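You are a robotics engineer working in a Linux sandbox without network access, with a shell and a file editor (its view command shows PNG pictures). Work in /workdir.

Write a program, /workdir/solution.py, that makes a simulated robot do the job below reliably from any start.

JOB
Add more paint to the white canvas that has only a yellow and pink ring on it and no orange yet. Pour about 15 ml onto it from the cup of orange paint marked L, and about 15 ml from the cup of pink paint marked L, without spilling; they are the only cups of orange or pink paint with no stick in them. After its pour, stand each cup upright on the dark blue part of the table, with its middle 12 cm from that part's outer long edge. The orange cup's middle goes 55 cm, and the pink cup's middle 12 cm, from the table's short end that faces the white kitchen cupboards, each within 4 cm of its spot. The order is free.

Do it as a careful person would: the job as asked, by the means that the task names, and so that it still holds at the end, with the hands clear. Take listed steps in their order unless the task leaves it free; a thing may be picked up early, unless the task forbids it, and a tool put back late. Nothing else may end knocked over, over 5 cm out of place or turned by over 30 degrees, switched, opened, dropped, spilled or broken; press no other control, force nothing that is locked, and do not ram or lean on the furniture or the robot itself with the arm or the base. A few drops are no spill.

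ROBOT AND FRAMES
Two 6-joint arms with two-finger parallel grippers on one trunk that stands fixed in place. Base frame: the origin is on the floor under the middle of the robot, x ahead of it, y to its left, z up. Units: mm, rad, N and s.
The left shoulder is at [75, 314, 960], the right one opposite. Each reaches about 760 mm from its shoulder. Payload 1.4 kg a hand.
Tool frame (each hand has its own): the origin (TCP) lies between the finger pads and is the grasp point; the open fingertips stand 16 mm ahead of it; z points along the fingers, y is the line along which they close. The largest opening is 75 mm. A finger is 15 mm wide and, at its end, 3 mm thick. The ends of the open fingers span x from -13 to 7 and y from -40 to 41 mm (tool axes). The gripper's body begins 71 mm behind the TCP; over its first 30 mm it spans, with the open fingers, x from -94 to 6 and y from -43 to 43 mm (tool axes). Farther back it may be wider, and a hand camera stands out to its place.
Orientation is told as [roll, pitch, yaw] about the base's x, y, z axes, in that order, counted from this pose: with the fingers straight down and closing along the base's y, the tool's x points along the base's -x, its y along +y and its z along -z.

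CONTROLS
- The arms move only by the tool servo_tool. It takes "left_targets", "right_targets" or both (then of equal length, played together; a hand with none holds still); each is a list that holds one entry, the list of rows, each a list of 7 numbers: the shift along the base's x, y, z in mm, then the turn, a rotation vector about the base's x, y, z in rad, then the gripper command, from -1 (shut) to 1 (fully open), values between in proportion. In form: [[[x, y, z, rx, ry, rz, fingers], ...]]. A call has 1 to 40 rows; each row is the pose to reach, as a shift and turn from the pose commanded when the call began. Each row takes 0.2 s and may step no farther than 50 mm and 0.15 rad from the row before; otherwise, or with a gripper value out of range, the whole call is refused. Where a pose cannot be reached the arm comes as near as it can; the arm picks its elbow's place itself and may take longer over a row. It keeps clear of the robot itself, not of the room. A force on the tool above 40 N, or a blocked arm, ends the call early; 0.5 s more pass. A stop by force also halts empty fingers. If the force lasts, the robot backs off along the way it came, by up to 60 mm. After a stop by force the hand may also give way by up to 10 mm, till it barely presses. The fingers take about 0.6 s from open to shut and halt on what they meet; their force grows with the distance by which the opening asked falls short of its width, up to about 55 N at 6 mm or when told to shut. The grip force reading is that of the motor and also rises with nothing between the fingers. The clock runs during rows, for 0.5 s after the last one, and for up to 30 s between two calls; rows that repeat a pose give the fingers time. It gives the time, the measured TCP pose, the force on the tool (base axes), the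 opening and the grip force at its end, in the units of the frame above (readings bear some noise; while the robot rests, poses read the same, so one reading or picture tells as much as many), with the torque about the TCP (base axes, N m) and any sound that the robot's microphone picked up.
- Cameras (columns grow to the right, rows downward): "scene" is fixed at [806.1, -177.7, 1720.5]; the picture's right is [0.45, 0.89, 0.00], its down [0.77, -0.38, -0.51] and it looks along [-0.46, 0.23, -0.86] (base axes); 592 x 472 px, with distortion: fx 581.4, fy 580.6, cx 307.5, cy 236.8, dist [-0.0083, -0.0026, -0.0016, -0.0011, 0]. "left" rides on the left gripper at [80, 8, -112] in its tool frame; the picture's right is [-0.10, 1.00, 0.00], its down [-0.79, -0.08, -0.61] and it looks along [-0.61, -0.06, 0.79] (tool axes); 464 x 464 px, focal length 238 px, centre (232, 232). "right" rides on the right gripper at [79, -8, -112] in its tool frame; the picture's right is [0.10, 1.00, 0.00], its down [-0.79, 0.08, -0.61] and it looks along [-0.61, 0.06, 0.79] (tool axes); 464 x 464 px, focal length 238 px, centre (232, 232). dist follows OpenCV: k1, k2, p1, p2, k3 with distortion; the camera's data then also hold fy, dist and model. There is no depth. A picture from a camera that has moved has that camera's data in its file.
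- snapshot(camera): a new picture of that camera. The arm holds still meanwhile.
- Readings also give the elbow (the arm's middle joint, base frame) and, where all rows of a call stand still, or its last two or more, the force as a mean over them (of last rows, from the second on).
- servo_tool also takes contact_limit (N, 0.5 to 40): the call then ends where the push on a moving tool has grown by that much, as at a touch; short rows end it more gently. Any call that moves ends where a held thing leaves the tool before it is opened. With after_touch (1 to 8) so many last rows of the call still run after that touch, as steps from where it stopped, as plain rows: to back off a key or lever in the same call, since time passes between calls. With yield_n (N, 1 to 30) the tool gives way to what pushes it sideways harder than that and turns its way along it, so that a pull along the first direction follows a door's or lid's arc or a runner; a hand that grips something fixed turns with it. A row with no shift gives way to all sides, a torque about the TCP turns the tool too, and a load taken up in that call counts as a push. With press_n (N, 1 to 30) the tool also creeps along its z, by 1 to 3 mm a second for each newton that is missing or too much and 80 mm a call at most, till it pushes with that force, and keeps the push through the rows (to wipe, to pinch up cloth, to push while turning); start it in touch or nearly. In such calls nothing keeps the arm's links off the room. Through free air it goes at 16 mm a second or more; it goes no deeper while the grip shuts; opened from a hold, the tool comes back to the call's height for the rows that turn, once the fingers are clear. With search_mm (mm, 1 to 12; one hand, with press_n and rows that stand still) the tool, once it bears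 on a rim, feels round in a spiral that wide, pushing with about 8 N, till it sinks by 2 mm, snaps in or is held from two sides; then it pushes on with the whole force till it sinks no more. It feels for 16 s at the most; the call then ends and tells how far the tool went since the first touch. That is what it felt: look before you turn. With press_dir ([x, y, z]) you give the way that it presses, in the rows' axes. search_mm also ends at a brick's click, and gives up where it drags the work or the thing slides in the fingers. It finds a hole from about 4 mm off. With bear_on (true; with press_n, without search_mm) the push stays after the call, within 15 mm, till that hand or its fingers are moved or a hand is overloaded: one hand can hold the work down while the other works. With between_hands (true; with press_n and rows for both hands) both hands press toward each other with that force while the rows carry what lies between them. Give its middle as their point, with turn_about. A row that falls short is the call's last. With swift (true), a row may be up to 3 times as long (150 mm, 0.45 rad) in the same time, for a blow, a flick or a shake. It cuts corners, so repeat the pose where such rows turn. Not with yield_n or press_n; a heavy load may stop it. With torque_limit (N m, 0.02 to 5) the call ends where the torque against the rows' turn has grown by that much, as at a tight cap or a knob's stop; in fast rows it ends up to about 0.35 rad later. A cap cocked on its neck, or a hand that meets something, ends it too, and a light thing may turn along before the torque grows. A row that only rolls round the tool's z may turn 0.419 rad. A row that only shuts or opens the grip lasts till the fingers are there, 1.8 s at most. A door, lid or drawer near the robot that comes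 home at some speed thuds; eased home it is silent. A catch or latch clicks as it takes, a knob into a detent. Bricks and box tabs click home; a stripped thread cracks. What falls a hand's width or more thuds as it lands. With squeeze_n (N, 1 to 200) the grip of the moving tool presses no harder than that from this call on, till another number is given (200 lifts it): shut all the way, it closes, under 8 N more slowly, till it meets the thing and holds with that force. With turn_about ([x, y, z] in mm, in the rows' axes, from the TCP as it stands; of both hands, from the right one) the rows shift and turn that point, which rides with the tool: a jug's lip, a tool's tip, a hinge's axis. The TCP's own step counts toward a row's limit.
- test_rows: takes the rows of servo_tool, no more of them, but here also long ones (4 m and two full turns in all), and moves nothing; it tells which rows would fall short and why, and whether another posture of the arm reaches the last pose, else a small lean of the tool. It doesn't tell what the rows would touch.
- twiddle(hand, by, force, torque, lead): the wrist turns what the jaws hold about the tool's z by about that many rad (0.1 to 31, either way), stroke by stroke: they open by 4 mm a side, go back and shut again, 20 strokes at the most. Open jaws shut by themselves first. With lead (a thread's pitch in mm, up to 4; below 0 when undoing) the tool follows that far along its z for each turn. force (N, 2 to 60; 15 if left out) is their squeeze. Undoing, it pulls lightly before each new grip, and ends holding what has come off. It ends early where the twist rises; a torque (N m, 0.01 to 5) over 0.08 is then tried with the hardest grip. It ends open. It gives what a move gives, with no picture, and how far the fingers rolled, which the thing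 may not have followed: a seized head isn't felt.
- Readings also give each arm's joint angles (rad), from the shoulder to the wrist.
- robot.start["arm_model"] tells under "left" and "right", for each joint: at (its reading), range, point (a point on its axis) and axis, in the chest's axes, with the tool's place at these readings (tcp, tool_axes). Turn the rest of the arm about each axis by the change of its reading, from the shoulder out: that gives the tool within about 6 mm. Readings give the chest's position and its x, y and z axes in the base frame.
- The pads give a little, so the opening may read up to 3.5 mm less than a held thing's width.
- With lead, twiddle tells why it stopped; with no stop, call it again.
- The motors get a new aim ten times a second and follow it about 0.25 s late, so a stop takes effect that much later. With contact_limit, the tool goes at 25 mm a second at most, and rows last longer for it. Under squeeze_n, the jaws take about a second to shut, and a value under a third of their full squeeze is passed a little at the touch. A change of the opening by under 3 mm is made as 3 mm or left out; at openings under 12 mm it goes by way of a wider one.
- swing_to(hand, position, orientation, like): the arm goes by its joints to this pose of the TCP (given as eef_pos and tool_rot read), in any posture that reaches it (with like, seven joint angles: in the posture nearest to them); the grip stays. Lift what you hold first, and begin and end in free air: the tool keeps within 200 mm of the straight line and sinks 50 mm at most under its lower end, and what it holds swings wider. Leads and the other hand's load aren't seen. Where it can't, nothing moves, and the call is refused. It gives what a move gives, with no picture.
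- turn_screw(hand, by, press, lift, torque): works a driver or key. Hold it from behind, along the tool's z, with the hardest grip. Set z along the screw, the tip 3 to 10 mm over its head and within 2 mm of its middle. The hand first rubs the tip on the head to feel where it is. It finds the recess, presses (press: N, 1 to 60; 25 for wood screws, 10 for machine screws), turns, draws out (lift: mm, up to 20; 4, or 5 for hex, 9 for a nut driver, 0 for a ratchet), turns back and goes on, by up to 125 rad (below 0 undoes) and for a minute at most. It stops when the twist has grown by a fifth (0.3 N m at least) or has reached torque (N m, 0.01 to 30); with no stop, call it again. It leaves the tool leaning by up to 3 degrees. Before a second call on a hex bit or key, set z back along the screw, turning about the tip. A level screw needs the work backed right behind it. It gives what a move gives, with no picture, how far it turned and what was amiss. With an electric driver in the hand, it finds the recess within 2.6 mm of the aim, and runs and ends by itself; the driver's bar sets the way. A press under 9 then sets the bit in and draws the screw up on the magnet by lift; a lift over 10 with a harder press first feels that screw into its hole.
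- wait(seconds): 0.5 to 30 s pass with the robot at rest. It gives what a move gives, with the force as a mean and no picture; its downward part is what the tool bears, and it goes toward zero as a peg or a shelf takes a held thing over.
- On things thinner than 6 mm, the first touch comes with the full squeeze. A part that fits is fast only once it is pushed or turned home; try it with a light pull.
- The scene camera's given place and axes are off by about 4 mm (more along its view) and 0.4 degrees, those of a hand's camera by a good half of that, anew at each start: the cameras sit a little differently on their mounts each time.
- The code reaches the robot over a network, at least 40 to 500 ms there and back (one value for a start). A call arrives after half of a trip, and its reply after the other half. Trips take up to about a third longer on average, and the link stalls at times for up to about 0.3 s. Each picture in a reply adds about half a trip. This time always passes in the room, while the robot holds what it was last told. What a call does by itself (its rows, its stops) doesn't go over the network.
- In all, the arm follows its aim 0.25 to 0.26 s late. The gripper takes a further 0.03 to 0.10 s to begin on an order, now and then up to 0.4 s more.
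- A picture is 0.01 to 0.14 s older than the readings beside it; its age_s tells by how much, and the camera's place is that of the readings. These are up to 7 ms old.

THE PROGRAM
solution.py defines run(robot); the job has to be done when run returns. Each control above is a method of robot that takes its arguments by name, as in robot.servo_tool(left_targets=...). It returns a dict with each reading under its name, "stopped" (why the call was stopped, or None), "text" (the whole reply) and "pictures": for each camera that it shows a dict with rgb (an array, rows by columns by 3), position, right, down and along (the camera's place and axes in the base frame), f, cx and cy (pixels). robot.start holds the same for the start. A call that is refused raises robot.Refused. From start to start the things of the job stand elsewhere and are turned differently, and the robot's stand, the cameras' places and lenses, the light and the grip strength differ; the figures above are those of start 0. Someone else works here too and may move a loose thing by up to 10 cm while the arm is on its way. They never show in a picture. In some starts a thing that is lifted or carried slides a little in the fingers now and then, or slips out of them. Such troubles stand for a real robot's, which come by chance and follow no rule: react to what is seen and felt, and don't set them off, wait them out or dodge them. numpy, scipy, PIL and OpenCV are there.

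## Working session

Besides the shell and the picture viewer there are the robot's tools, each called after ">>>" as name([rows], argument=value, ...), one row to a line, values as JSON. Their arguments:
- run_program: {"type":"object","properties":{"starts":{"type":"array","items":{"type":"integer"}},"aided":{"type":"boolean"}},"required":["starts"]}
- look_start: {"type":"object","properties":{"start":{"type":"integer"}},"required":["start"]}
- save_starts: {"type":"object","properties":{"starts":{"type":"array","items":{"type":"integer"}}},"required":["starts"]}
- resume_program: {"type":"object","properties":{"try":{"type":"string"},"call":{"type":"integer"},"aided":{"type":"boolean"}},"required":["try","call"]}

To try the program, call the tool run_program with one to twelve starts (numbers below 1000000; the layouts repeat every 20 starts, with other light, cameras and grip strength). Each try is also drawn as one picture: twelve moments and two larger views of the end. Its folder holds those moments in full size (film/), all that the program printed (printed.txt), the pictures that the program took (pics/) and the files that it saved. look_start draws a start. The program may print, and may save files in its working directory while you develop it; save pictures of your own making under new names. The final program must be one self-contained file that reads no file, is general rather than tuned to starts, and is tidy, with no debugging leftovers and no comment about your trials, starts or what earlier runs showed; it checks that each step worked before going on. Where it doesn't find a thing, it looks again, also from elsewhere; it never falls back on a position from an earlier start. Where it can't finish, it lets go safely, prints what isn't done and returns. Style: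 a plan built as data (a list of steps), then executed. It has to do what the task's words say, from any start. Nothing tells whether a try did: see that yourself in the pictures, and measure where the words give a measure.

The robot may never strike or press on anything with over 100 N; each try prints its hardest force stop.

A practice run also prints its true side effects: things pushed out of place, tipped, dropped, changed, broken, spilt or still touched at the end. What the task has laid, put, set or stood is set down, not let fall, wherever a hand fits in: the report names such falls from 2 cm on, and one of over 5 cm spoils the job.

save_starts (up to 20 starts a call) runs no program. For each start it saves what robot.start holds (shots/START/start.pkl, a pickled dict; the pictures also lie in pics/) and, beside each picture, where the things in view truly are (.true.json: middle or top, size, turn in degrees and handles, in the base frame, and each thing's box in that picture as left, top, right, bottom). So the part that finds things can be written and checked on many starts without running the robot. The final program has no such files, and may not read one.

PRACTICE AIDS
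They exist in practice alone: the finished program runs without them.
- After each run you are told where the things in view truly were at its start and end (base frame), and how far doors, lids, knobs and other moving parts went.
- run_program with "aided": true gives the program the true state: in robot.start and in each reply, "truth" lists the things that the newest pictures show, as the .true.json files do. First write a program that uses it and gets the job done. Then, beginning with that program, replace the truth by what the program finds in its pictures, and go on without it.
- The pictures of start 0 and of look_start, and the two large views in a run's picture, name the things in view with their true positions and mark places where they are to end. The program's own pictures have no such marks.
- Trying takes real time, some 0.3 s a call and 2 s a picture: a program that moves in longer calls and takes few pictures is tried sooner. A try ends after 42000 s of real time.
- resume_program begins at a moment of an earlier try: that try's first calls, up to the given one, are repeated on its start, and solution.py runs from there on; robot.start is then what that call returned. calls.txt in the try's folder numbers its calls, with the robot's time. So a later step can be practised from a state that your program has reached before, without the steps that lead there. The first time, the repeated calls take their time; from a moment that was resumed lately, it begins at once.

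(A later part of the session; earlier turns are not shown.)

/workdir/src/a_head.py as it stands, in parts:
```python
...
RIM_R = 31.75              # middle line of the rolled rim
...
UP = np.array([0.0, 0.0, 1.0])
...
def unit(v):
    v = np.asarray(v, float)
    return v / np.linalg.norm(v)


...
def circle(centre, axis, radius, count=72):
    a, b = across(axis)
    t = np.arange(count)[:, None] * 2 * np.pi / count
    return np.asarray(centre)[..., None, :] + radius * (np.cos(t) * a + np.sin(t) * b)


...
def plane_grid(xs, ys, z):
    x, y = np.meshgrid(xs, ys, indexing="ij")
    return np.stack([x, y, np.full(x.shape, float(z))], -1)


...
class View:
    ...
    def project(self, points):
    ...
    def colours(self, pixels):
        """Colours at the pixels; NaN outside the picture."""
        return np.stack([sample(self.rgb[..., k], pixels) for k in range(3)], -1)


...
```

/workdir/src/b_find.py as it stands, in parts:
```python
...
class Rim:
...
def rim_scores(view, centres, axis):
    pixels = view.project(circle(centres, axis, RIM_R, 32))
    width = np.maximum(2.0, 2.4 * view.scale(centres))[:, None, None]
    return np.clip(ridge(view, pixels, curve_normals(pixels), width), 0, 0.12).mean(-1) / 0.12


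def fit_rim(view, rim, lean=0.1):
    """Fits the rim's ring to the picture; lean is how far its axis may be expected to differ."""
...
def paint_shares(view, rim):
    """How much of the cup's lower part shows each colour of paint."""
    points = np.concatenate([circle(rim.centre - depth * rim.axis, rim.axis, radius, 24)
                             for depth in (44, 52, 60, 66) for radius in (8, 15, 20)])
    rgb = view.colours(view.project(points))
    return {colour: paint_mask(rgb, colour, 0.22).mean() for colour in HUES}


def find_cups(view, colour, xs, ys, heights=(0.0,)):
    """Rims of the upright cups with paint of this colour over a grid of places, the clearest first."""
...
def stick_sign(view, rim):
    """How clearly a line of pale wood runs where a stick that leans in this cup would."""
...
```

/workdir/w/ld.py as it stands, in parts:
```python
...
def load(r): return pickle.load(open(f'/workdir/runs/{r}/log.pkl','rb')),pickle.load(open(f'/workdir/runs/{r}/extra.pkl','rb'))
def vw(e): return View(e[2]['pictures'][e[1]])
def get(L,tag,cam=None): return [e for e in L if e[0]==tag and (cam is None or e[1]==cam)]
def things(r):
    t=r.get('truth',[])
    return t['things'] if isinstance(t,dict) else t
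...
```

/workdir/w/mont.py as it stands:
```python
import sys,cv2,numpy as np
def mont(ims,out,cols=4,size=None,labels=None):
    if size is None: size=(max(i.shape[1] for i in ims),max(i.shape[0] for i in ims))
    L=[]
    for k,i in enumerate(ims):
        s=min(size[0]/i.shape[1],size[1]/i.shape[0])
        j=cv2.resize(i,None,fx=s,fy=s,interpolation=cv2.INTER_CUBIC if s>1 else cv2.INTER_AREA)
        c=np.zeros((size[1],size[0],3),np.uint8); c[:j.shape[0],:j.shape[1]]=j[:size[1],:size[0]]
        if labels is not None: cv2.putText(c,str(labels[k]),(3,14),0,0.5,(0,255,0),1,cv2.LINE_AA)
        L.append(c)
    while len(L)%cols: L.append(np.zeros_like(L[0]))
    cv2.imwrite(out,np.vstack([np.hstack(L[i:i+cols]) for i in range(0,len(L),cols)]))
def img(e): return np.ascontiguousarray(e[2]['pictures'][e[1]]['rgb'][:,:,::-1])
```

>>> run_program(starts=[8,9,10,11,12,13,14,15,16,17,18,19], aided=true)

```text
start 8: the program ran to its end; ended at 299 s after 124 calls; force stops 0; side effects: spilled 33 ml or g; spilled 9 ml, which were soaked up; stick A orange was pushed out of place; cup A orange was pushed out of place; something was spilt; picture: runs/014_start8/film.png
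truly, at the start (base frame, mm): paint cup middle [496.0, 364.0, 835.0], turned -174.0 degrees; ring patterned canvas middle [396.0, 9.0, 809.0], turned -98.0 degrees; pouring table top [696.0, 334.0, 800.0], turned -90.0 degrees; paint cup middle [475.0, -218.0, 835.0], turned -175.0 degrees; paint cup middle [672.0, -228.0, 837.0], turned -90.0 degrees; paint cup middle [678.0, -163.0, 837.0], turned -90.0 degrees; yellow-tipped cup-a stirring stick middle [685.0, -148.0, 856.0], turned -114.0 degrees; paint cup middle [670.0, -77.0, 837.0], turned -90.0 degrees; orange-tipped cup-a stirring stick middle [675.0, -61.0, 856.0], turned -108.0 degrees; paint cup middle [678.0, 491.0, 837.0], turned -90.0 degrees; plastic tumbler middle [681.0, 710.0, 838.0], turned -90.0 degrees; paint cup middle [681.0, 389.0, 837.0], turned -90.0 degrees; orange-tipped cup-g stirring stick middle [684.0, 373.0, 856.0], turned 99.0 degrees; paper cup middle [782.0, -78.0, 831.0], turned -80.0 degrees
truly, at the end (base frame, mm): paint cup middle [496.0, 364.0, 835.0], turned -174.0 degrees; ring patterned canvas middle [396.0, 9.0, 809.0], turned -98.0 degrees; pouring table top [696.0, 334.0, 800.0], turned -90.0 degrees; paint cup middle [363.0, -152.0, 835.0], turned -160.0 degrees; paint cup middle [376.0, 276.0, 835.0], turned -50.0 degrees
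Trying to pick up the orange cup: no orange cup without a stick stands where one was seen
Trying to stand the orange cup on its spot: row 6 steps farther than a row can; nothing moved
The orange cup stands 19 mm from its spot.
The pink cup stands 6 mm from its spot.
The job is done.

start 9: the program ran to its end; ended at 222 s after 67 calls; force stops 0; side effects: spilled 56 ml or g; something was spilt; picture: runs/014_start9/film.png
truly, at the start (base frame, mm): paint cup middle [477.0, 257.0, 835.0], turned 67.0 degrees; ring patterned canvas middle [434.0, 23.0, 808.0], turned 172.0 degrees; paint cup middle [576.0, -222.0, 835.0], turned -153.0 degrees; paint cup middle [722.0, -278.0, 837.0], turned -90.0 degrees; paint cup middle [728.0, -213.0, 837.0], turned -90.0 degrees; paint cup middle [728.0, 441.0, 837.0], turned -90.0 degrees; pink-tipped cup-p stirring stick middle [740.0, 428.0, 856.0], turned 132.0 degrees; paint cup middle [720.0, -127.0, 837.0], turned -90.0 degrees; orange-tipped cup-a stirring stick middle [725.0, -111.0, 856.0], turned -108.0 degrees; yellow-tipped cup-p stirring stick middle [744.0, 499.0, 854.0], turned 36.0 degrees; paint cup middle [756.0, 508.0, 837.0], turned -90.0 degrees; paint cup middle [732.0, 50.0, 837.0], turned -90.0 degrees; yellow-tipped cup-l stirring stick middle [744.0, 58.0, 854.0], turned -147.0 degrees; paper cup middle [814.0, 159.0, 831.0], turned -75.0 degrees
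truly, at the end (base frame, mm): paint cup middle [404.0, 229.0, 835.0], turned 62.0 degrees; ring patterned canvas middle [434.0, 23.0, 808.0], turned 172.0 degrees; pouring table top [746.0, 284.0, 800.0], turned -90.0 degrees; paint cup middle [397.0, -197.0, 835.0], turned -143.0 degrees
The orange cup stands 7 mm from its spot.
The pink cup stands 13 mm from its spot.
The job is done.

start 10: the program ran to its end; ended at 210 s after 66 calls; force stops 0; side effects: spilled 55 ml or g; something was spilt; picture: runs/014_start10/film.png
truly, at the start (base frame, mm): paint cup middle [506.0, 348.0, 835.0], turned 92.0 degrees; ring patterned canvas middle [414.0, 27.0, 808.0], turned -73.0 degrees; paint cup middle [639.0, -110.0, 837.0], turned 168.0 degrees; paint cup middle [722.0, -228.0, 837.0], turned -90.0 degrees; pink-tipped cup-a stirring stick middle [736.0, -225.0, 854.0], turned -168.0 degrees; paint cup middle [728.0, -163.0, 837.0], turned -90.0 degrees; yellow-tipped cup-a stirring stick middle [735.0, -148.0, 856.0], turned -114.0 degrees; paint cup middle [720.0, -77.0, 837.0], turned -90.0 degrees; orange-tipped cup-a stirring stick middle [725.0, -61.0, 856.0], turned -108.0 degrees
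truly, at the end (base frame, mm): paint cup middle [407.0, 297.0, 835.0], turned 85.0 degrees; ring patterned canvas middle [414.0, 27.0, 808.0], turned -73.0 degrees; paint cup middle [408.0, -137.0, 835.0], turned 176.0 degrees
The orange cup stands 11 mm from its spot.
The pink cup stands 16 mm from its spot.
The job is done.

start 11: the program ran to its end; ended at 227 s after 115 calls; force stops 0; side effects: spilled 51 ml or g; cup G orange was pushed out of place; stick G orange was pushed out of place; something was spilt; picture: runs/014_start11/film.png
truly, at the start (base frame, mm): paint cup middle [637.0, 165.0, 837.0], turned -178.0 degrees; ring patterned canvas middle [407.0, 73.0, 808.0], turned -72.0 degrees; pouring table top [746.0, 334.0, 800.0], turned -90.0 degrees; paint cup middle [576.0, -180.0, 835.0], turned -145.0 degrees; pink-tipped cup-g stirring stick middle [708.0, 239.0, 854.0], turned -12.0 degrees; paint cup middle [721.0, 303.0, 837.0], turned -90.0 degrees; paint cup middle [723.0, 236.0, 837.0], turned -90.0 degrees; paint cup middle [722.0, -228.0, 837.0], turned -90.0 degrees; orange-tipped cup-g stirring stick middle [734.0, 373.0, 856.0], turned 99.0 degrees; paint cup middle [731.0, 389.0, 837.0], turned -90.0 degrees; paint cup middle [728.0, -163.0, 837.0], turned -90.0 degrees; yellow-tipped cup-a stirring stick middle [735.0, -148.0, 856.0], turned -114.0 degrees; paint cup middle [728.0, 491.0, 837.0], turned -90.0 degrees; pink-tipped cup-p stirring stick middle [740.0, 478.0, 856.0], turned 132.0 degrees; paint cup middle [732.0, 100.0, 837.0], turned -90.0 degrees; yellow-tipped cup-l stirring stick middle [744.0, 108.0, 854.0], turned -147.0 degrees
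truly, at the end (base frame, mm): paint cup middle [637.0, 165.0, 837.0], turned -178.0 degrees; ring patterned canvas middle [407.0, 73.0, 808.0], turned -72.0 degrees; pouring table top [746.0, 334.0, 800.0], turned -90.0 degrees; paint cup middle [408.0, -149.0, 835.0], turned -133.0 degrees; orange-tipped cup-g stirring stick middle [430.0, 291.0, 860.0], turned -145.0 degrees; paint cup middle [410.0, 276.0, 835.0], turned -97.0 degrees
Trying to pick up the orange cup: no orange cup without a stick stands where one was seen
Trying to pick up the orange cup: no orange cup without a stick stands where one was seen
The orange cup stands 4 mm from its spot.
The pink cup stands 6 mm from its spot.
The job is done.

start 12: the program ran to its end; ended at 201 s after 71 calls; force stops 0; side effects: spilled 54 ml or g; something was spilt; picture: runs/014_start12/film.png
truly, at the start (base frame, mm): paint cup middle [412.0, 365.0, 835.0], turned 36.0 degrees; ring patterned canvas middle [367.0, 46.0, 808.0], turned 156.0 degrees; pouring table top [696.0, 334.0, 800.0], turned -90.0 degrees; paint cup middle [508.0, -218.0, 835.0], turned 177.0 degrees; paint cup middle [672.0, -228.0, 837.0], turned -90.0 degrees; paint cup middle [678.0, -163.0, 837.0], turned -90.0 degrees; yellow-tipped cup-a stirring stick middle [685.0, -148.0, 856.0], turned -114.0 degrees; paint cup middle [670.0, -77.0, 837.0], turned -90.0 degrees; orange-tipped cup-a stirring stick middle [675.0, -61.0, 856.0], turned -108.0 degrees; paint cup middle [678.0, 491.0, 837.0], turned -90.0 degrees; paint cup middle [706.0, 558.0, 837.0], turned -90.0 degrees; paint cup middle [681.0, 389.0, 837.0], turned -90.0 degrees; paper cup middle [782.0, -78.0, 831.0], turned -80.0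 degrees
truly, at the end (base frame, mm): paint cup middle [365.0, 275.0, 835.0], turned -6.0 degrees; ring patterned canvas middle [367.0, 46.0, 808.0], turned 156.0 degrees; pouring table top [696.0, 334.0, 800.0], turned -90.0 degrees; paint cup middle [370.0, -158.0, 835.0], turned -162.0 degrees
The orange cup stands 8 mm from its spot.
The pink cup stands 14 mm from its spot.
The job is done.

start 13: the program ran to its end; ended at 201 s after 70 calls; force stops 0; side effects: spilled 57 ml or g; something was spilt; picture: runs/014_start13/film.png
truly, at the start (base frame, mm): paint cup middle [421.0, 277.0, 835.0], turned -70.0 degrees; ring patterned canvas middle [382.0, -9.0, 808.0], turned -5.0 degrees; paint cup middle [529.0, -243.0, 835.0], turned -163.0 degrees; paint cup middle [672.0, -278.0, 837.0], turned -90.0 degrees; pink-tipped cup-a stirring stick middle [686.0, -275.0, 854.0], turned -168.0 degrees; paint cup middle [678.0, -213.0, 837.0], turned -90.0 degrees; yellow-tipped cup-a stirring stick middle [685.0, -198.0, 856.0], turned -114.0 degrees; paint cup middle [670.0, -127.0, 837.0], turned -90.0 degrees; orange-tipped cup-a stirring stick middle [675.0, -111.0, 856.0], turned -108.0 degrees; paint cup middle [678.0, 441.0, 837.0], turned -90.0 degrees; paper cup middle [794.0, -301.0, 831.0], turned -90.0 degrees; paint cup middle [681.0, 339.0, 837.0], turned -90.0 degrees; paper cup middle [782.0, -128.0, 831.0], turned -80.0 degrees; orange-tipped cup-g stirring stick middle [684.0, 323.0, 856.0], turned 99.0 degrees; paper cup middle [775.0, -63.0, 831.0], turned -90.0 degrees
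truly, at the end (base frame, mm): paint cup middle [350.0, 227.0, 835.0], turned -109.0 degrees; ring patterned canvas middle [382.0, -9.0, 808.0], turned -5.0 degrees; pouring table top [696.0, 284.0, 800.0], turned -90.0 degrees; paint cup middle [347.0, -202.0, 835.0], turned -123.0 degrees
The orange cup stands 5 mm from its spot.
The pink cup stands 9 mm from its spot.
The job is done.

start 14: the program ran to its end; ended at 177 s after 108 calls; force stops 0; side effects: cup L orange tipped; spilled 36 ml or g; something was spilt; picture: runs/014_start14/film.png
truly, at the start (base frame, mm): paint cup middle [465.0, 279.0, 835.0], turned 112.0 degrees; ring patterned canvas middle [376.0, 20.0, 808.0], turned 88.0 degrees; paint cup middle [456.0, -205.0, 835.0], turned 72.0 degrees; paint cup middle [672.0, -278.0, 837.0], turned -90.0 degrees; pink-tipped cup-a stirring stick middle [686.0, -275.0, 854.0], turned -168.0 degrees; paint cup middle [678.0, -213.0, 837.0], turned -90.0 degrees; yellow-tipped cup-a stirring stick middle [685.0, -198.0, 856.0], turned -114.0 degrees; paint cup middle [670.0, -127.0, 837.0], turned -90.0 degrees; orange-tipped cup-a stirring stick middle [675.0, -111.0, 856.0], turned -108.0 degrees; plastic tumbler middle [681.0, 660.0, 838.0], turned -90.0 degrees; orange-tipped cup-p stirring stick middle [710.0, 587.0, 854.0], turned -150.0 degrees; paint cup middle [681.0, 339.0, 837.0], turned -90.0 degrees; orange-tipped cup-g stirring stick middle [684.0, 323.0, 856.0], turned 99.0 degrees; paper cup middle [782.0, -128.0, 831.0], turned -80.0 degrees; paper cup middle [775.0, -63.0, 831.0], turned -90.0 degrees
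truly, at the end (base frame, mm): paint cup middle [417.0, 316.0, 826.0], turned 65.0 degrees; ring patterned canvas middle [376.0, 20.0, 808.0], turned 88.0 degrees; pouring table top [696.0, 284.0, 800.0], turned -90.0 degrees; paint cup middle [356.0, -209.0, 835.0], turned 104.0 degrees
Trying to pick up the orange cup: the orange cup no longer stands before the fingers
Trying to pick up the orange cup: no orange cup without a stick stands where one was seen
Trying to pick up the orange cup: no orange cup without a stick stands where one was seen
Trying to pick up the orange cup: no orange cup without a stick stands where one was seen
The pink cup stands 4 mm from its spot.
Not done: pick up the orange cup; pour the orange paint; stand the orange cup on its spot; check the orange cup's place.

start 15: the program ran to its end; ended at 205 s after 69 calls; force stops 0; side effects: spilled 56 ml or g; something was spilt; picture: runs/014_start15/film.png
truly, at the start (base frame, mm): paint cup middle [382.0, 327.0, 835.0], turned 180.0 degrees; ring patterned canvas middle [366.0, 47.0, 810.0], turned 158.0 degrees; pouring table top [646.0, 334.0, 800.0], turned -90.0 degrees; paint cup middle [440.0, -204.0, 835.0], turned -167.0 degrees; paint cup middle [622.0, -228.0, 837.0], turned -90.0 degrees; pink-tipped cup-a stirring stick middle [636.0, -225.0, 854.0], turned -168.0 degrees; paint cup middle [628.0, -163.0, 837.0], turned -90.0 degrees; yellow-tipped cup-a stirring stick middle [635.0, -148.0, 856.0], turned -114.0 degrees; paint cup middle [620.0, -77.0, 837.0], turned -90.0 degrees; orange-tipped cup-a stirring stick middle [625.0, -61.0, 856.0], turned -108.0 degrees; paper cup middle [744.0, -251.0, 831.0], turned -90.0 degrees; plastic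 tumbler middle [631.0, 710.0, 838.0], turned -90.0 degrees; paint cup middle [631.0, 389.0, 837.0], turned -90.0 degrees; orange-tipped cup-g stirring stick middle [634.0, 373.0, 856.0], turned 99.0 degrees; paper cup middle [732.0, -78.0, 831.0], turned -80.0 degrees; paint cup middle [621.0, 303.0, 837.0], turned -90.0 degrees
truly, at the end (base frame, mm): paint cup middle [299.0, 281.0, 835.0], turned 125.0 degrees; ring patterned canvas middle [366.0, 47.0, 810.0], turned 158.0 degrees; pouring table top [646.0, 334.0, 800.0], turned -90.0 degrees; paint cup middle [311.0, -164.0, 835.0], turned -123.0 degrees
The orange cup stands 11 mm from its spot.
The pink cup stands 10 mm from its spot.
The job is done.

start 16: the program ran to its end; ended at 200 s after 68 calls; force stops 0; side effects: spilled 54 ml or g; something was spilt; picture: runs/014_start16/film.png
truly, at the start (base frame, mm): paint cup middle [574.0, 235.0, 835.0], turned -15.0 degrees; ring patterned canvas middle [451.0, -11.0, 808.0], turned 73.0 degrees; paint cup middle [542.0, -208.0, 835.0], turned -99.0 degrees; pink-tipped cup-g stirring stick middle [758.0, 189.0, 854.0], turned -12.0 degrees; paint cup middle [771.0, 253.0, 837.0], turned -90.0 degrees; paint cup middle [773.0, 186.0, 837.0], turned -90.0 degrees; paint cup middle [778.0, 441.0, 837.0], turned -90.0 degrees; paint cup middle [770.0, -127.0, 837.0], turned -90.0 degrees; orange-tipped cup-a stirring stick middle [775.0, -111.0, 856.0], turned -108.0 degrees; yellow-tipped cup-p stirring stick middle [794.0, 499.0, 854.0], turned 36.0 degrees
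truly, at the end (base frame, mm): paint cup middle [460.0, 224.0, 835.0], turned -18.0 degrees; ring patterned canvas middle [451.0, -11.0, 808.0], turned 73.0 degrees; pouring table top [796.0, 284.0, 800.0], turned -90.0 degrees; paint cup middle [459.0, -209.0, 835.0], turned -96.0 degrees
The orange cup stands 6 mm from its spot.
The pink cup stands 4 mm from its spot.
The job is done.

start 17: the program ran to its end; ended at 215 s after 68 calls; force stops 0; side effects: spilled 53 ml or g; something was spilt; picture: runs/014_start17/film.png
truly, at the start (base frame, mm): paint cup middle [476.0, 255.0, 835.0], turned -6.0 degrees; ring patterned canvas middle [450.0, -82.0, 808.0], turned 98.0 degrees; pouring table top [746.0, 234.0, 800.0], turned -90.0 degrees; paint cup middle [534.0, -298.0, 835.0], turned -152.0 degrees; paint cup middle [722.0, -328.0, 837.0], turned -90.0 degrees; paint cup middle [728.0, -263.0, 837.0], turned -90.0 degrees; pink-tipped cup-a stirring stick middle [736.0, -325.0, 854.0], turned -168.0 degrees; yellow-tipped cup-a stirring stick middle [735.0, -248.0, 856.0], turned -114.0 degrees; paint cup middle [731.0, 289.0, 837.0], turned -90.0 degrees; orange-tipped cup-g stirring stick middle [734.0, 273.0, 856.0], turned 99.0 degrees; paint cup middle [721.0, 203.0, 837.0], turned -90.0 degrees; paint cup middle [720.0, -177.0, 837.0], turned -90.0 degrees; paint cup middle [728.0, 391.0, 837.0], turned -90.0 degrees; pink-tipped cup-g stirring stick middle [708.0, 139.0, 854.0], turned -12.0 degrees; orange-tipped cup-a stirring stick middle [725.0, -161.0, 856.0], turned -108.0 degrees; paint cup middle [723.0, 136.0, 837.0], turned -90.0 degrees
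truly, at the end (base frame, mm): paint cup middle [401.0, 168.0, 835.0], turned -20.0 degrees; ring patterned canvas middle [450.0, -82.0, 808.0], turned 98.0 degrees; pouring table top [746.0, 234.0, 800.0], turned -90.0 degrees; paint cup middle [400.0, -255.0, 835.0], turned -145.0 degrees
The orange cup stands 10 mm from its spot.
The pink cup stands 6 mm from its spot.
The job is done.

start 18: the program ran to its end; ended at 207 s after 67 calls; force stops 0; side effects: spilled 53 ml or g; something was spilt; picture: runs/014_start18/film.png
truly, at the start (base frame, mm): paint cup middle [577.0, 285.0, 835.0], turned 96.0 degrees; ring patterned canvas middle [489.0, 5.0, 808.0], turned 90.0 degrees; pouring table top [796.0, 284.0, 800.0], turned -90.0 degrees; paint cup middle [557.0, -211.0, 835.0], turned 90.0 degrees; pink-tipped cup-g stirring stick middle [758.0, 189.0, 854.0], turned -12.0 degrees; paint cup middle [771.0, 253.0, 837.0], turned -90.0 degrees; orange-tipped cup-g stirring stick middle [784.0, 323.0, 856.0], turned 99.0 degrees; paint cup middle [781.0, 339.0, 837.0], turned -90.0 degrees; paint cup middle [778.0, -213.0, 837.0], turned -90.0 degrees; paint cup middle [773.0, 186.0, 837.0], turned -90.0 degrees; paint cup middle [770.0, -127.0, 837.0], turned -90.0 degrees; orange-tipped cup-a stirring stick middle [775.0, -111.0, 856.0], turned -108.0 degrees; yellow-tipped cup-p stirring stick middle [794.0, 499.0, 854.0], turned 36.0 degrees
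truly, at the end (base frame, mm): paint cup middle [460.0, 224.0, 835.0], turned 89.0 degrees; ring patterned canvas middle [489.0, 5.0, 808.0], turned 90.0 degrees; pouring table top [796.0, 284.0, 800.0], turned -90.0 degrees; paint cup middle [455.0, -199.0, 835.0], turned 90.0 degrees
The orange cup stands 6 mm from its spot.
The pink cup stands 6 mm from its spot.
The job is done.

start 19: the program ran to its end; ended at 229 s after 68 calls; force stops 0; side effects: spilled 58 ml or g; something was spilt; picture: runs/014_start19/film.png
truly, at the start (base frame, mm): paint cup middle [477.0, 308.0, 835.0], turned 12.0 degrees; ring patterned canvas middle [423.0, 56.0, 808.0], turned 97.0 degrees; paint cup middle [582.0, -193.0, 835.0], turned 93.0 degrees; paint cup middle [722.0, -228.0, 837.0], turned -90.0 degrees; pink-tipped cup-a stirring stick middle [736.0, -225.0, 854.0], turned -168.0 degrees; paint cup middle [728.0, -163.0, 837.0], turned -90.0 degrees; yellow-tipped cup-a stirring stick middle [735.0, -148.0, 856.0], turned -114.0 degrees; paint cup middle [720.0, -77.0, 837.0], turned -90.0 degrees; orange-tipped cup-a stirring stick middle [725.0, -61.0, 856.0], turned -108.0 degrees
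truly, at the end (base frame, mm): paint cup middle [406.0, 278.0, 835.0], turned 6.0 degrees; ring patterned canvas middle [423.0, 56.0, 808.0], turned 97.0 degrees; pouring table top [746.0, 334.0, 800.0], turned -90.0 degrees; paint cup middle [409.0, -164.0, 835.0], turned 104.0 degrees
The orange cup stands 6 mm from its spot.
The pink cup stands 8 mm from its spot.
The job is done.
```

```bash
cd /workdir; cat > w/t36.py <<'E'
from ld import *
ims=[];lab=[]
for r in ('014_start8','014_start11','014_start14'):
    L,(X,M)=load(r)
    es=[e for e in L if e[0].startswith('orange pick_up') and e[1]!='scene']
    print(r,[e[0].split('/')[-1] for e in es])
    for k,e in enumerate(es[:{'014_start8':5,'014_start11':10,'014_start14':5}[r]]):
        V=vw(e); ims.append(img(e)[:300][::-1,::-1].copy()); lab.append(r[9:]+' '+str(k)+' '+e[0].split('/')[-1]); print('  ',k,V.position.round(),(V.axes[2]*100).round())
mont(ims,'o.png',5,(400,259),lab)
E
cd w; python t36.py
```

```text
014_start8 ['inspect', 'inspect', 'inspect', 'inspect', 'inspect', 'inspect', 'orange pick_up', 'check_hold', 'check_hold']
   0 [ 382.  350. 1008.] [ 92.   9. -39.]
   1 [ 474.  360. 1024.] [ 96.   9. -27.]
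   2 [ 480.  429. 1022.] [ 89. -34. -29.]
   3 [ 496.  297. 1022.] [ 83.  47. -28.]
   4 [ 487. -140.  994.] [ 90.  40. -17.]
014_start11 ['inspect', 'inspect', 'inspect', 'outlooks', 'inspect', 'inspect', 'inspect', 'orange pick_up', 'check_hold', 'check_hold']
   0 [483. 205. 998.] [ 92. -28. -28.]
   1 [512. 265. 998.] [ 72. -63. -28.]
   2 [483. 137. 998.] [ 95.  14. -27.]
   3 [ 187.  300. 1149.] [ 76.  -6. -65.]
   4 [512. 364. 994.] [ 98.   8. -18.]
   5 [521. 458. 989.] [ 92. -34. -17.]
   6 [541. 290. 990.] [ 85.  49. -17.]
   7 [563. 375. 837.] [99.  8.  9.]
   8 [586. 381. 838.] [99.  7. 10.]
   9 [583. 381. 874.] [100.   7.   6.]
014_start14 ['inspect', 'orange pick_up', 'inspect', 'inspect', 'outlooks', 'outlooks', 'outlooks', 'inspect', 'inspect', 'inspect']
   0 [ 338.  280. 1006.] [ 92. -10. -38.]
   1 [306. 291. 852.] [ 99. -13.   4.]
   2 [ 512. -176. 1003.] [ 91.  32. -25.]
   3 [ 475. -100.  979.] [ 97. -13. -20.]
   4 [ 191.  298. 1151.] [ 76.  -4. -65.]
```

View /workdir/w/o.png

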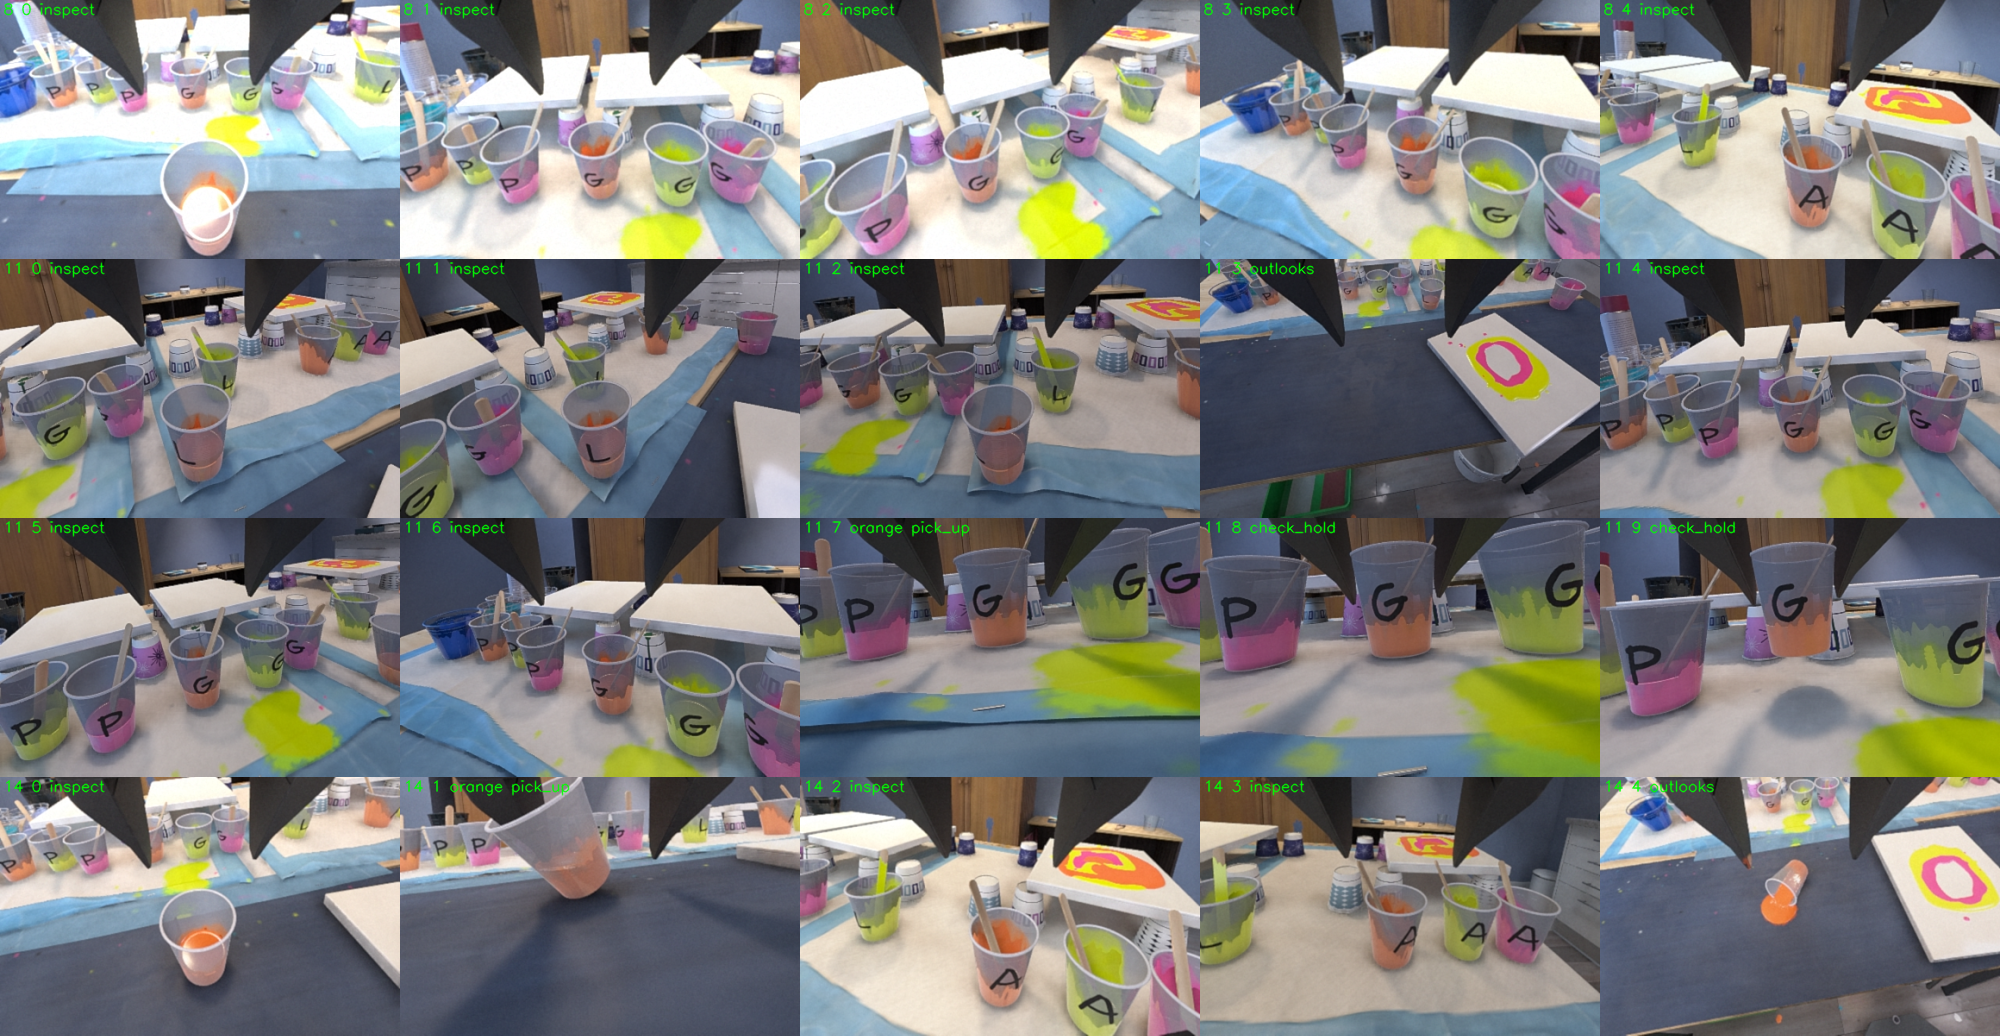

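```bash
cd /workdir; cat > w/t37.py <<'E'
from ld import *
def cups(e): return [t for t in things(e[2]) if 'cup' in str(t.get('name',t.get('what',''))) and 'stick' not in str(t.get('name',t.get('what','')))]
for r in ('013_start14','014_start14'):
    L,(X,M)=load(r)
    es=[e for e in L if e[0].startswith('orange pick_up') and e[1]!='scene'][:3]
    for e in es:
        V=vw(e); print(r,e[0],V.position,e[3]['left_eef_pos'],np.round(e[3]['left_joint angles'],2).tolist())
        print('   ',[t for t in things(e[2]) if abs(t.get('middle',[0])[0]-465)<90 and t['middle'][1]>200])
        if 'inspect' in e[0]:
            st=np.arange(-130,131,2.)
            for rim in find_cups(V,'orange',465+st,279+st,(-10,0,10,20)):
                f=fit_rim(V,rim,0.2); print('    rim',rim.centre,f.centre,f.axis*100,round(f.support,2))
    print([(t[7:],np.array(m['left_eef_pos'])) for t,m in M if t.startswith('orange pick_up')][:5])
for r,p in (('014_start8',(496,364)),('014_start11',(637,165))):
    L,(X,M)=load(r)
    for e in [e for e in L if e[0].startswith('orange pick_up') and 'inspect' in e[0]][:6]:
        V=vw(e); st=np.arange(-130,131,2.); d=V.axes[2]*[1,1,0]; p=V.position+150*unit(d)
        print(r,V.position)
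        for rim in find_cups(V,'orange',p[0]+st,p[1]+st,(-10,0,10,20)):
            f=fit_rim(V,rim,0.2); print('    rim',rim.centre,f.centre,f.axis*100,round(f.support,2),'stick %.3f'%stick_sign(V,f),{k:round(v,2) for k,v in paint_shares(V,f).items()})
E
cd w; python t37.py
```

```text
013_start14 orange pick_up/locate/inspect [ 343.7  281.7 1005. ] [466.4, 268.0, 947.6] [0.09, 0.22, 0.0, 1.75, 0.65, 1.6, 0.03]
    []
    rim [476.7 270.  875.1] [476.7 270.  875.1] [-8.4  5.8 99.5] 0.99
013_start14 orange pick_up [307.8 290.3 848.9] [443.9, 272.0, 850.9] [0.05, 0.14, 0.0, 2.57, -0.53, 1.52, 0.02]
    []
013_start14 orange pick_up/check_hold [323.8 295.  862. ] [459.9, 277.2, 863.2] [0.02, 0.14, 0.0, 2.48, -0.44, 1.48, 0.03]
    []
[('pick_up/locate/inspect', array([466.4, 268. , 947.6])), ('pick_up', array([447.4, 271.1, 856.7])), ('pick_up', array([443.9, 272. , 850.9])), ('pick_up', array([456.8, 275.9, 861.8])), ('pick_up', array([459.7, 276.5, 863.7]))]
014_start14 orange pick_up/locate/inspect [ 338.  280. 1006.] [461.7, 266.7, 948.8] [0.09, 0.2, 0.0, 1.77, 0.65, 1.59, 0.04]
    []
    rim [475.  270.7 874.8] [475.  270.7 874.7] [-7.7  5.8 99.5] 1.0
014_start14 orange pick_up [306.1 290.8 851.8] [442.3, 272.8, 852.4] [0.05, 0.12, 0.0, 2.57, -0.5, 1.52, 0.02]
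    []
014_start14 orange pick_up/locate/inspect [ 511.9 -176.3 1002.6] [179.7, 540.1, 1069.2] [-1.12, -0.2, 0.0, 1.66, 1.24, 1.55, -0.01]
    []
[('pick_up/locate/inspect', array([461.7, 266.7, 948.8])), ('pick_up', array([449.5, 272.1, 859. ])), ('pick_up', array([442.3, 272.8, 852.4])), ('pick_up/locate/inspect', array([ 179.7,  540.1, 1069.2])), ('pick_up/locate/inspect', array([ 179.7,  540.2, 1069.3]))]
014_start8 [ 381.9  350.  1007.7]
    rim [675.2 394.3 872.4] [675.2 394.3 872.4] [ -2.    2.3 100. ] 0.88 stick 0.010 {'pink': np.float64(0.03), 'orange': np.float64(0.5), 'yellow': np.float64(0.0)}
014_start8 [ 473.7  360.3 1024. ]
    rim [677.4 388.3 871.2] [677.4 388.3 871.2] [ -2.1   2.2 100. ] 0.97 stick 0.053 {'pink': np.float64(0.04), 'orange': np.float64(0.24), 'yellow': np.float64(0.0)}
014_start8 [ 479.6  428.8 1021.9]
    rim [676.  393.4 870.4] [676.  393.4 870.4] [ -0.9   2.3 100. ] 0.96 stick 0.125 {'pink': np.float64(0.01), 'orange': np.float64(0.19), 'yellow': np.float64(0.0)}
014_start8 [ 496.4  297.4 1021.5]
    rim [678.  386.3 872.6] [678.  386.3 872.6] [ -2.3   1.7 100. ] 0.96 stick 0.092 {'pink': np.float64(0.12), 'orange': np.float64(0.31), 'yellow': np.float64(0.0)}
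014_start8 [ 487.2 -139.9  993.5]
    rim [672.6 -77.3 863.7] [672.6 -77.3 863.7] [  2.3   2.  100. ] 0.96 stick 0.109 {'pink': np.float64(0.0), 'orange': np.float64(0.33), 'yellow': np.float64(0.0)}
014_start8 [478.9 -59.9 982.9]
    rim [664.6 -82.8 852.4] [664.6 -82.8 852.4] [ 5.3  3.4 99.8] 0.93 stick 0.035 {'pink': np.float64(0.0), 'orange': np.float64(0.39), 'yellow': np.float64(0.0)}
014_start11 [482.7 204.7 998.5]
014_start11 [511.7 265.1 998. ]
014_start11 [483.2 136.8 997.9]
014_start11 [511.7 363.6 994.5]
    rim [734.1 392.4 868.2] [734.1 392.4 868.2] [-0.1  3.2 99.9] 0.95 stick 0.061 {'pink': np.float64(0.26), 'orange': np.float64(0.28), 'yellow': np.float64(0.0)}
014_start11 [520.6 458.1 989.1]
    rim [734.9 390.4 869.1] [734.9 390.4 869.1] [ 1.4  3.3 99.9] 0.92 stick 0.128 {'pink': np.float64(0.11), 'orange': np.float64(0.24), 'yellow': np.float64(0.0)}
014_start11 [541.3 289.5 990. ]
    rim [734.3 391.4 869. ] [734.3 391.4 869. ] [ -0.1   1.7 100. ] 0.98 stick 0.010 {'pink': np.float64(0.19), 'orange': np.float64(0.36), 'yellow': np.float64(0.0)}
```

```bash
cd /workdir; cat > w/t38.py <<'E'
from ld import *
ims=[]
for r,p,n in (('014_start8',(496,364),1),('014_start11',(637,165),3)):
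    L,(X,M)=load(r)
    for e in [e for e in L if e[0].startswith('orange pick_up') and 'inspect' in e[0]][:n]:
        V=vw(e); st=np.arange(-30,31,2.); best=[]
        for h in (-20,-10,0,10,20):
            g=plane_grid(p[0]+st,p[1]+st,869+h).reshape(-1,3); s=rim_scores(V,g,UP); best.append((s.max(),g[s.argmax()]))
        s,c=max(best,key=lambda b:b[0]); f=fit_rim(V,Rim(c,UP),0.05); f2=fit_rim(V,f,0.2)
        pts=np.concatenate([circle(f.centre - d * f.axis, f.axis, rr, 24) for d in (44, 52, 60, 66) for rr in (8, 15, 20)])
        rgb=np.nan_to_num(V.colours(V.project(pts))); hsv=cv2.cvtColor(rgb.reshape(-1,1,3).astype(np.float32)/255,cv2.COLOR_RGB2HSV)[:,0]
        print(r,'score %.2f'%s,c,f.centre,round(f.support,2),round(f2.support,2),{k:round(float(v),2) for k,v in paint_shares(V,f).items()},'hue',np.percentile((hsv[:,0]+180)%360-180,[10,50,90]),'sat',np.percentile(hsv[:,1]*100,[10,50,90]),'stick %.3f'%stick_sign(V,f2))
        im=img(e).copy(); 
        for q in V.project(circle(f2.centre,f2.axis,RIM_R,24)): cv2.circle(im,tuple(q.round().astype(int)),1,(0,0,255),-1)
        u=V.project(f.centre).astype(int); ims.append(im[max(u[1]-90,0):max(u[1]-90,0)+170,u[0]-85:u[0]+85][::-1,::-1].copy())
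mont(ims,'o.png',4,(450,450))
E
cd w; python t38.py
```

```text
014_start8 score 0.80 [492. 362. 869.] [491.7 362.2 868. ] 0.88 0.88 {'pink': 0.0, 'orange': 0.03, 'yellow': 0.0} hue [-60.    5.4  88.7] sat [ 0.   1.1 20.9] stick 0.000
014_start11 score 0.90 [639. 165. 869.] [639.7 165.1 868.9] 0.96 0.96 {'pink': 0.53, 'orange': 0.07, 'yellow': 0.0} hue [-30.1 -12.3   5.1] sat [19.5 24.7 29.5] stick 0.041
014_start11 score 0.80 [639. 165. 869.] [637.  166.7 871.1] 0.93 0.93 {'pink': 0.49, 'orange': 0.07, 'yellow': 0.0} hue [-39.2 -16.3   5.6] sat [17.6 23.7 27.7] stick 0.027
014_start11 score 0.80 [639. 167. 869.] [638.8 166.  869.4] 0.93 0.93 {'pink': 0.45, 'orange': 0.09, 'yellow': 0.0} hue [-20.8  -9.2   6.9] sat [21.2 26.4 33.6] stick 0.012
```

View /workdir/w/o.png

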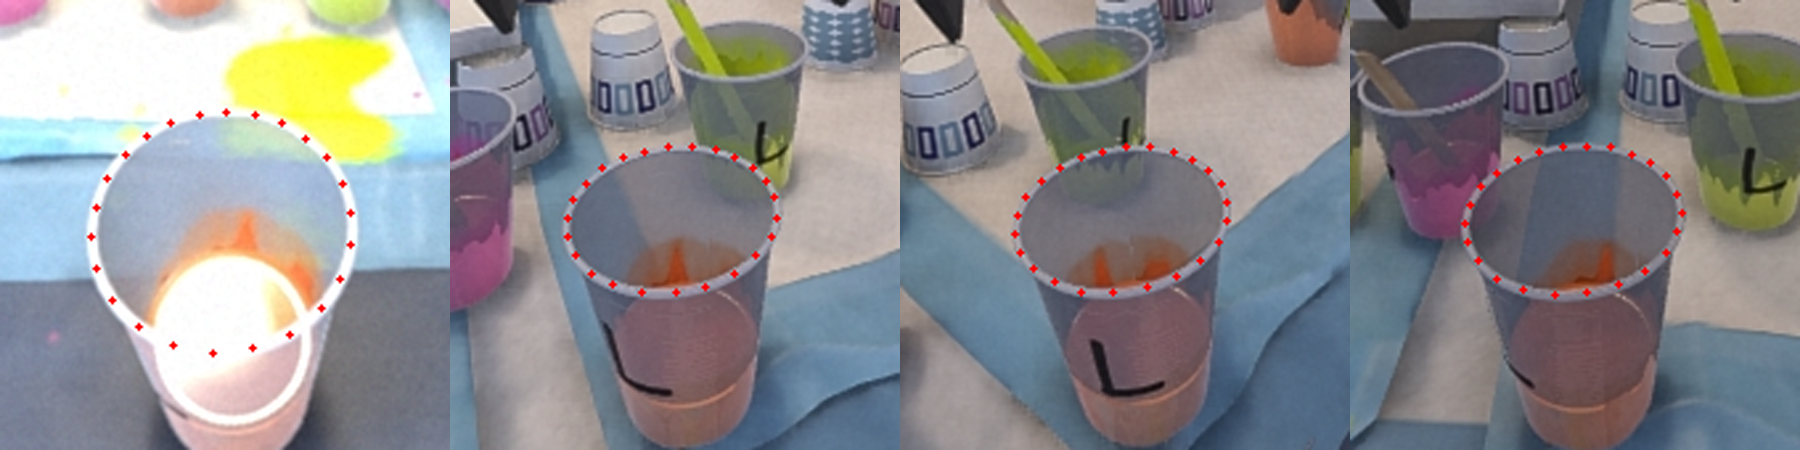

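>>> save_starts(starts=[20,21,22,23,24,25,26,27,28,29,30,31,32,33,34,35,36,37,38,39])

```text
shots/20: start.pkl, pics/000_scene.true.json, pics/000_right.true.json, pics/000_left.true.json
shots/21: start.pkl, pics/000_scene.true.json, pics/000_right.true.json, pics/000_left.true.json
shots/22: start.pkl, pics/000_scene.true.json, pics/000_right.true.json, pics/000_left.true.json
shots/23: start.pkl, pics/000_scene.true.json, pics/000_right.true.json, pics/000_left.true.json
shots/24: start.pkl, pics/000_scene.true.json, pics/000_right.true.json, pics/000_left.true.json
shots/25: start.pkl, pics/000_scene.true.json, pics/000_right.true.json, pics/000_left.true.json
shots/26: start.pkl, pics/000_scene.true.json, pics/000_right.true.json, pics/000_left.true.json
shots/27: start.pkl, pics/000_scene.true.json, pics/000_right.true.json, pics/000_left.true.json
shots/28: start.pkl, pics/000_scene.true.json, pics/000_right.true.json, pics/000_left.true.json
shots/29: start.pkl, pics/000_scene.true.json, pics/000_right.true.json, pics/000_left.true.json
shots/30: start.pkl, pics/000_scene.true.json, pics/000_right.true.json, pics/000_left.true.json
shots/31: start.pkl, pics/000_scene.true.json, pics/000_right.true.json, pics/000_left.true.json
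shots/32: start.pkl, pics/000_scene.true.json, pics/000_right.true.json, pics/000_left.true.json
shots/33: start.pkl, pics/000_scene.true.json, pics/000_right.true.json, pics/000_left.true.json
shots/34: start.pkl, pics/000_scene.true.json, pics/000_right.true.json, pics/000_left.true.json
shots/35: start.pkl, pics/000_scene.true.json, pics/000_right.true.json, pics/000_left.true.json
shots/36: start.pkl, pics/000_scene.true.json, pics/000_right.true.json, pics/000_left.true.json
shots/37: start.pkl, pics/000_scene.true.json, pics/000_right.true.json, pics/000_left.true.json
shots/38: start.pkl, pics/000_scene.true.json, pics/000_right.true.json, pics/000_left.true.json
shots/39: start.pkl, pics/000_scene.true.json, pics/000_right.true.json, pics/000_left.true.json
```

>>> save_starts(starts=[40,41,42,43,44,45,46,47,48,49,50,51,52,53,54,55,56,57,58,59])

```text
shots/40: start.pkl, pics/000_scene.true.json, pics/000_right.true.json, pics/000_left.true.json
shots/41: start.pkl, pics/000_scene.true.json, pics/000_right.true.json, pics/000_left.true.json
shots/42: start.pkl, pics/000_scene.true.json, pics/000_right.true.json, pics/000_left.true.json
shots/43: start.pkl, pics/000_scene.true.json, pics/000_right.true.json, pics/000_left.true.json
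shots/44: start.pkl, pics/000_scene.true.json, pics/000_right.true.json, pics/000_left.true.json
shots/45: start.pkl, pics/000_scene.true.json, pics/000_right.true.json, pics/000_left.true.json
shots/46: start.pkl, pics/000_scene.true.json, pics/000_right.true.json, pics/000_left.true.json
shots/47: start.pkl, pics/000_scene.true.json, pics/000_right.true.json, pics/000_left.true.json
shots/48: start.pkl, pics/000_scene.true.json, pics/000_right.true.json, pics/000_left.true.json
shots/49: start.pkl, pics/000_scene.true.json, pics/000_right.true.json, pics/000_left.true.json
shots/50: start.pkl, pics/000_scene.true.json, pics/000_right.true.json, pics/000_left.true.json
shots/51: start.pkl, pics/000_scene.true.json, pics/000_right.true.json, pics/000_left.true.json
shots/52: start.pkl, pics/000_scene.true.json, pics/000_right.true.json, pics/000_left.true.json
shots/53: start.pkl, pics/000_scene.true.json, pics/000_right.true.json, pics/000_left.true.json
shots/54: start.pkl, pics/000_scene.true.json, pics/000_right.true.json, pics/000_left.true.json
shots/55: start.pkl, pics/000_scene.true.json, pics/000_right.true.json, pics/000_left.true.json
shots/56: start.pkl, pics/000_scene.true.json, pics/000_right.true.json, pics/000_left.true.json
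shots/57: start.pkl, pics/000_scene.true.json, pics/000_right.true.json, pics/000_left.true.json
shots/58: start.pkl, pics/000_scene.true.json, pics/000_right.true.json, pics/000_left.true.json
shots/59: start.pkl, pics/000_scene.true.json, pics/000_right.true.json, pics/000_left.true.json
```

>>> save_starts(starts=[60,61,62,63,64,65,66,67,68,69,70,71,72,73,74,75,76,77,78,79])

```text
shots/60: start.pkl, pics/000_scene.true.json, pics/000_right.true.json, pics/000_left.true.json
shots/61: start.pkl, pics/000_scene.true.json, pics/000_right.true.json, pics/000_left.true.json
shots/62: start.pkl, pics/000_scene.true.json, pics/000_right.true.json, pics/000_left.true.json
shots/63: start.pkl, pics/000_scene.true.json, pics/000_right.true.json, pics/000_left.true.json
shots/64: start.pkl, pics/000_scene.true.json, pics/000_right.true.json, pics/000_left.true.json
shots/65: start.pkl, pics/000_scene.true.json, pics/000_right.true.json, pics/000_left.true.json
shots/66: start.pkl, pics/000_scene.true.json, pics/000_right.true.json, pics/000_left.true.json
shots/67: start.pkl, pics/000_scene.true.json, pics/000_right.true.json, pics/000_left.true.json
shots/68: start.pkl, pics/000_scene.true.json, pics/000_right.true.json, pics/000_left.true.json
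shots/69: start.pkl, pics/000_scene.true.json, pics/000_right.true.json, pics/000_left.true.json
shots/70: start.pkl, pics/000_scene.true.json, pics/000_right.true.json, pics/000_left.true.json
shots/71: start.pkl, pics/000_scene.true.json, pics/000_right.true.json, pics/000_left.true.json
shots/72: start.pkl, pics/000_scene.true.json, pics/000_right.true.json, pics/000_left.true.json
shots/73: start.pkl, pics/000_scene.true.json, pics/000_right.true.json, pics/000_left.true.json
shots/74: start.pkl, pics/000_scene.true.json, pics/000_right.true.json, pics/000_left.true.json
shots/75: start.pkl, pics/000_scene.true.json, pics/000_right.true.json, pics/000_left.true.json
shots/76: start.pkl, pics/000_scene.true.json, pics/000_right.true.json, pics/000_left.true.json
shots/77: start.pkl, pics/000_scene.true.json, pics/000_right.true.json, pics/000_left.true.json
shots/78: start.pkl, pics/000_scene.true.json, pics/000_right.true.json, pics/000_left.true.json
shots/79: start.pkl, pics/000_scene.true.json, pics/000_right.true.json, pics/000_left.true.json
```

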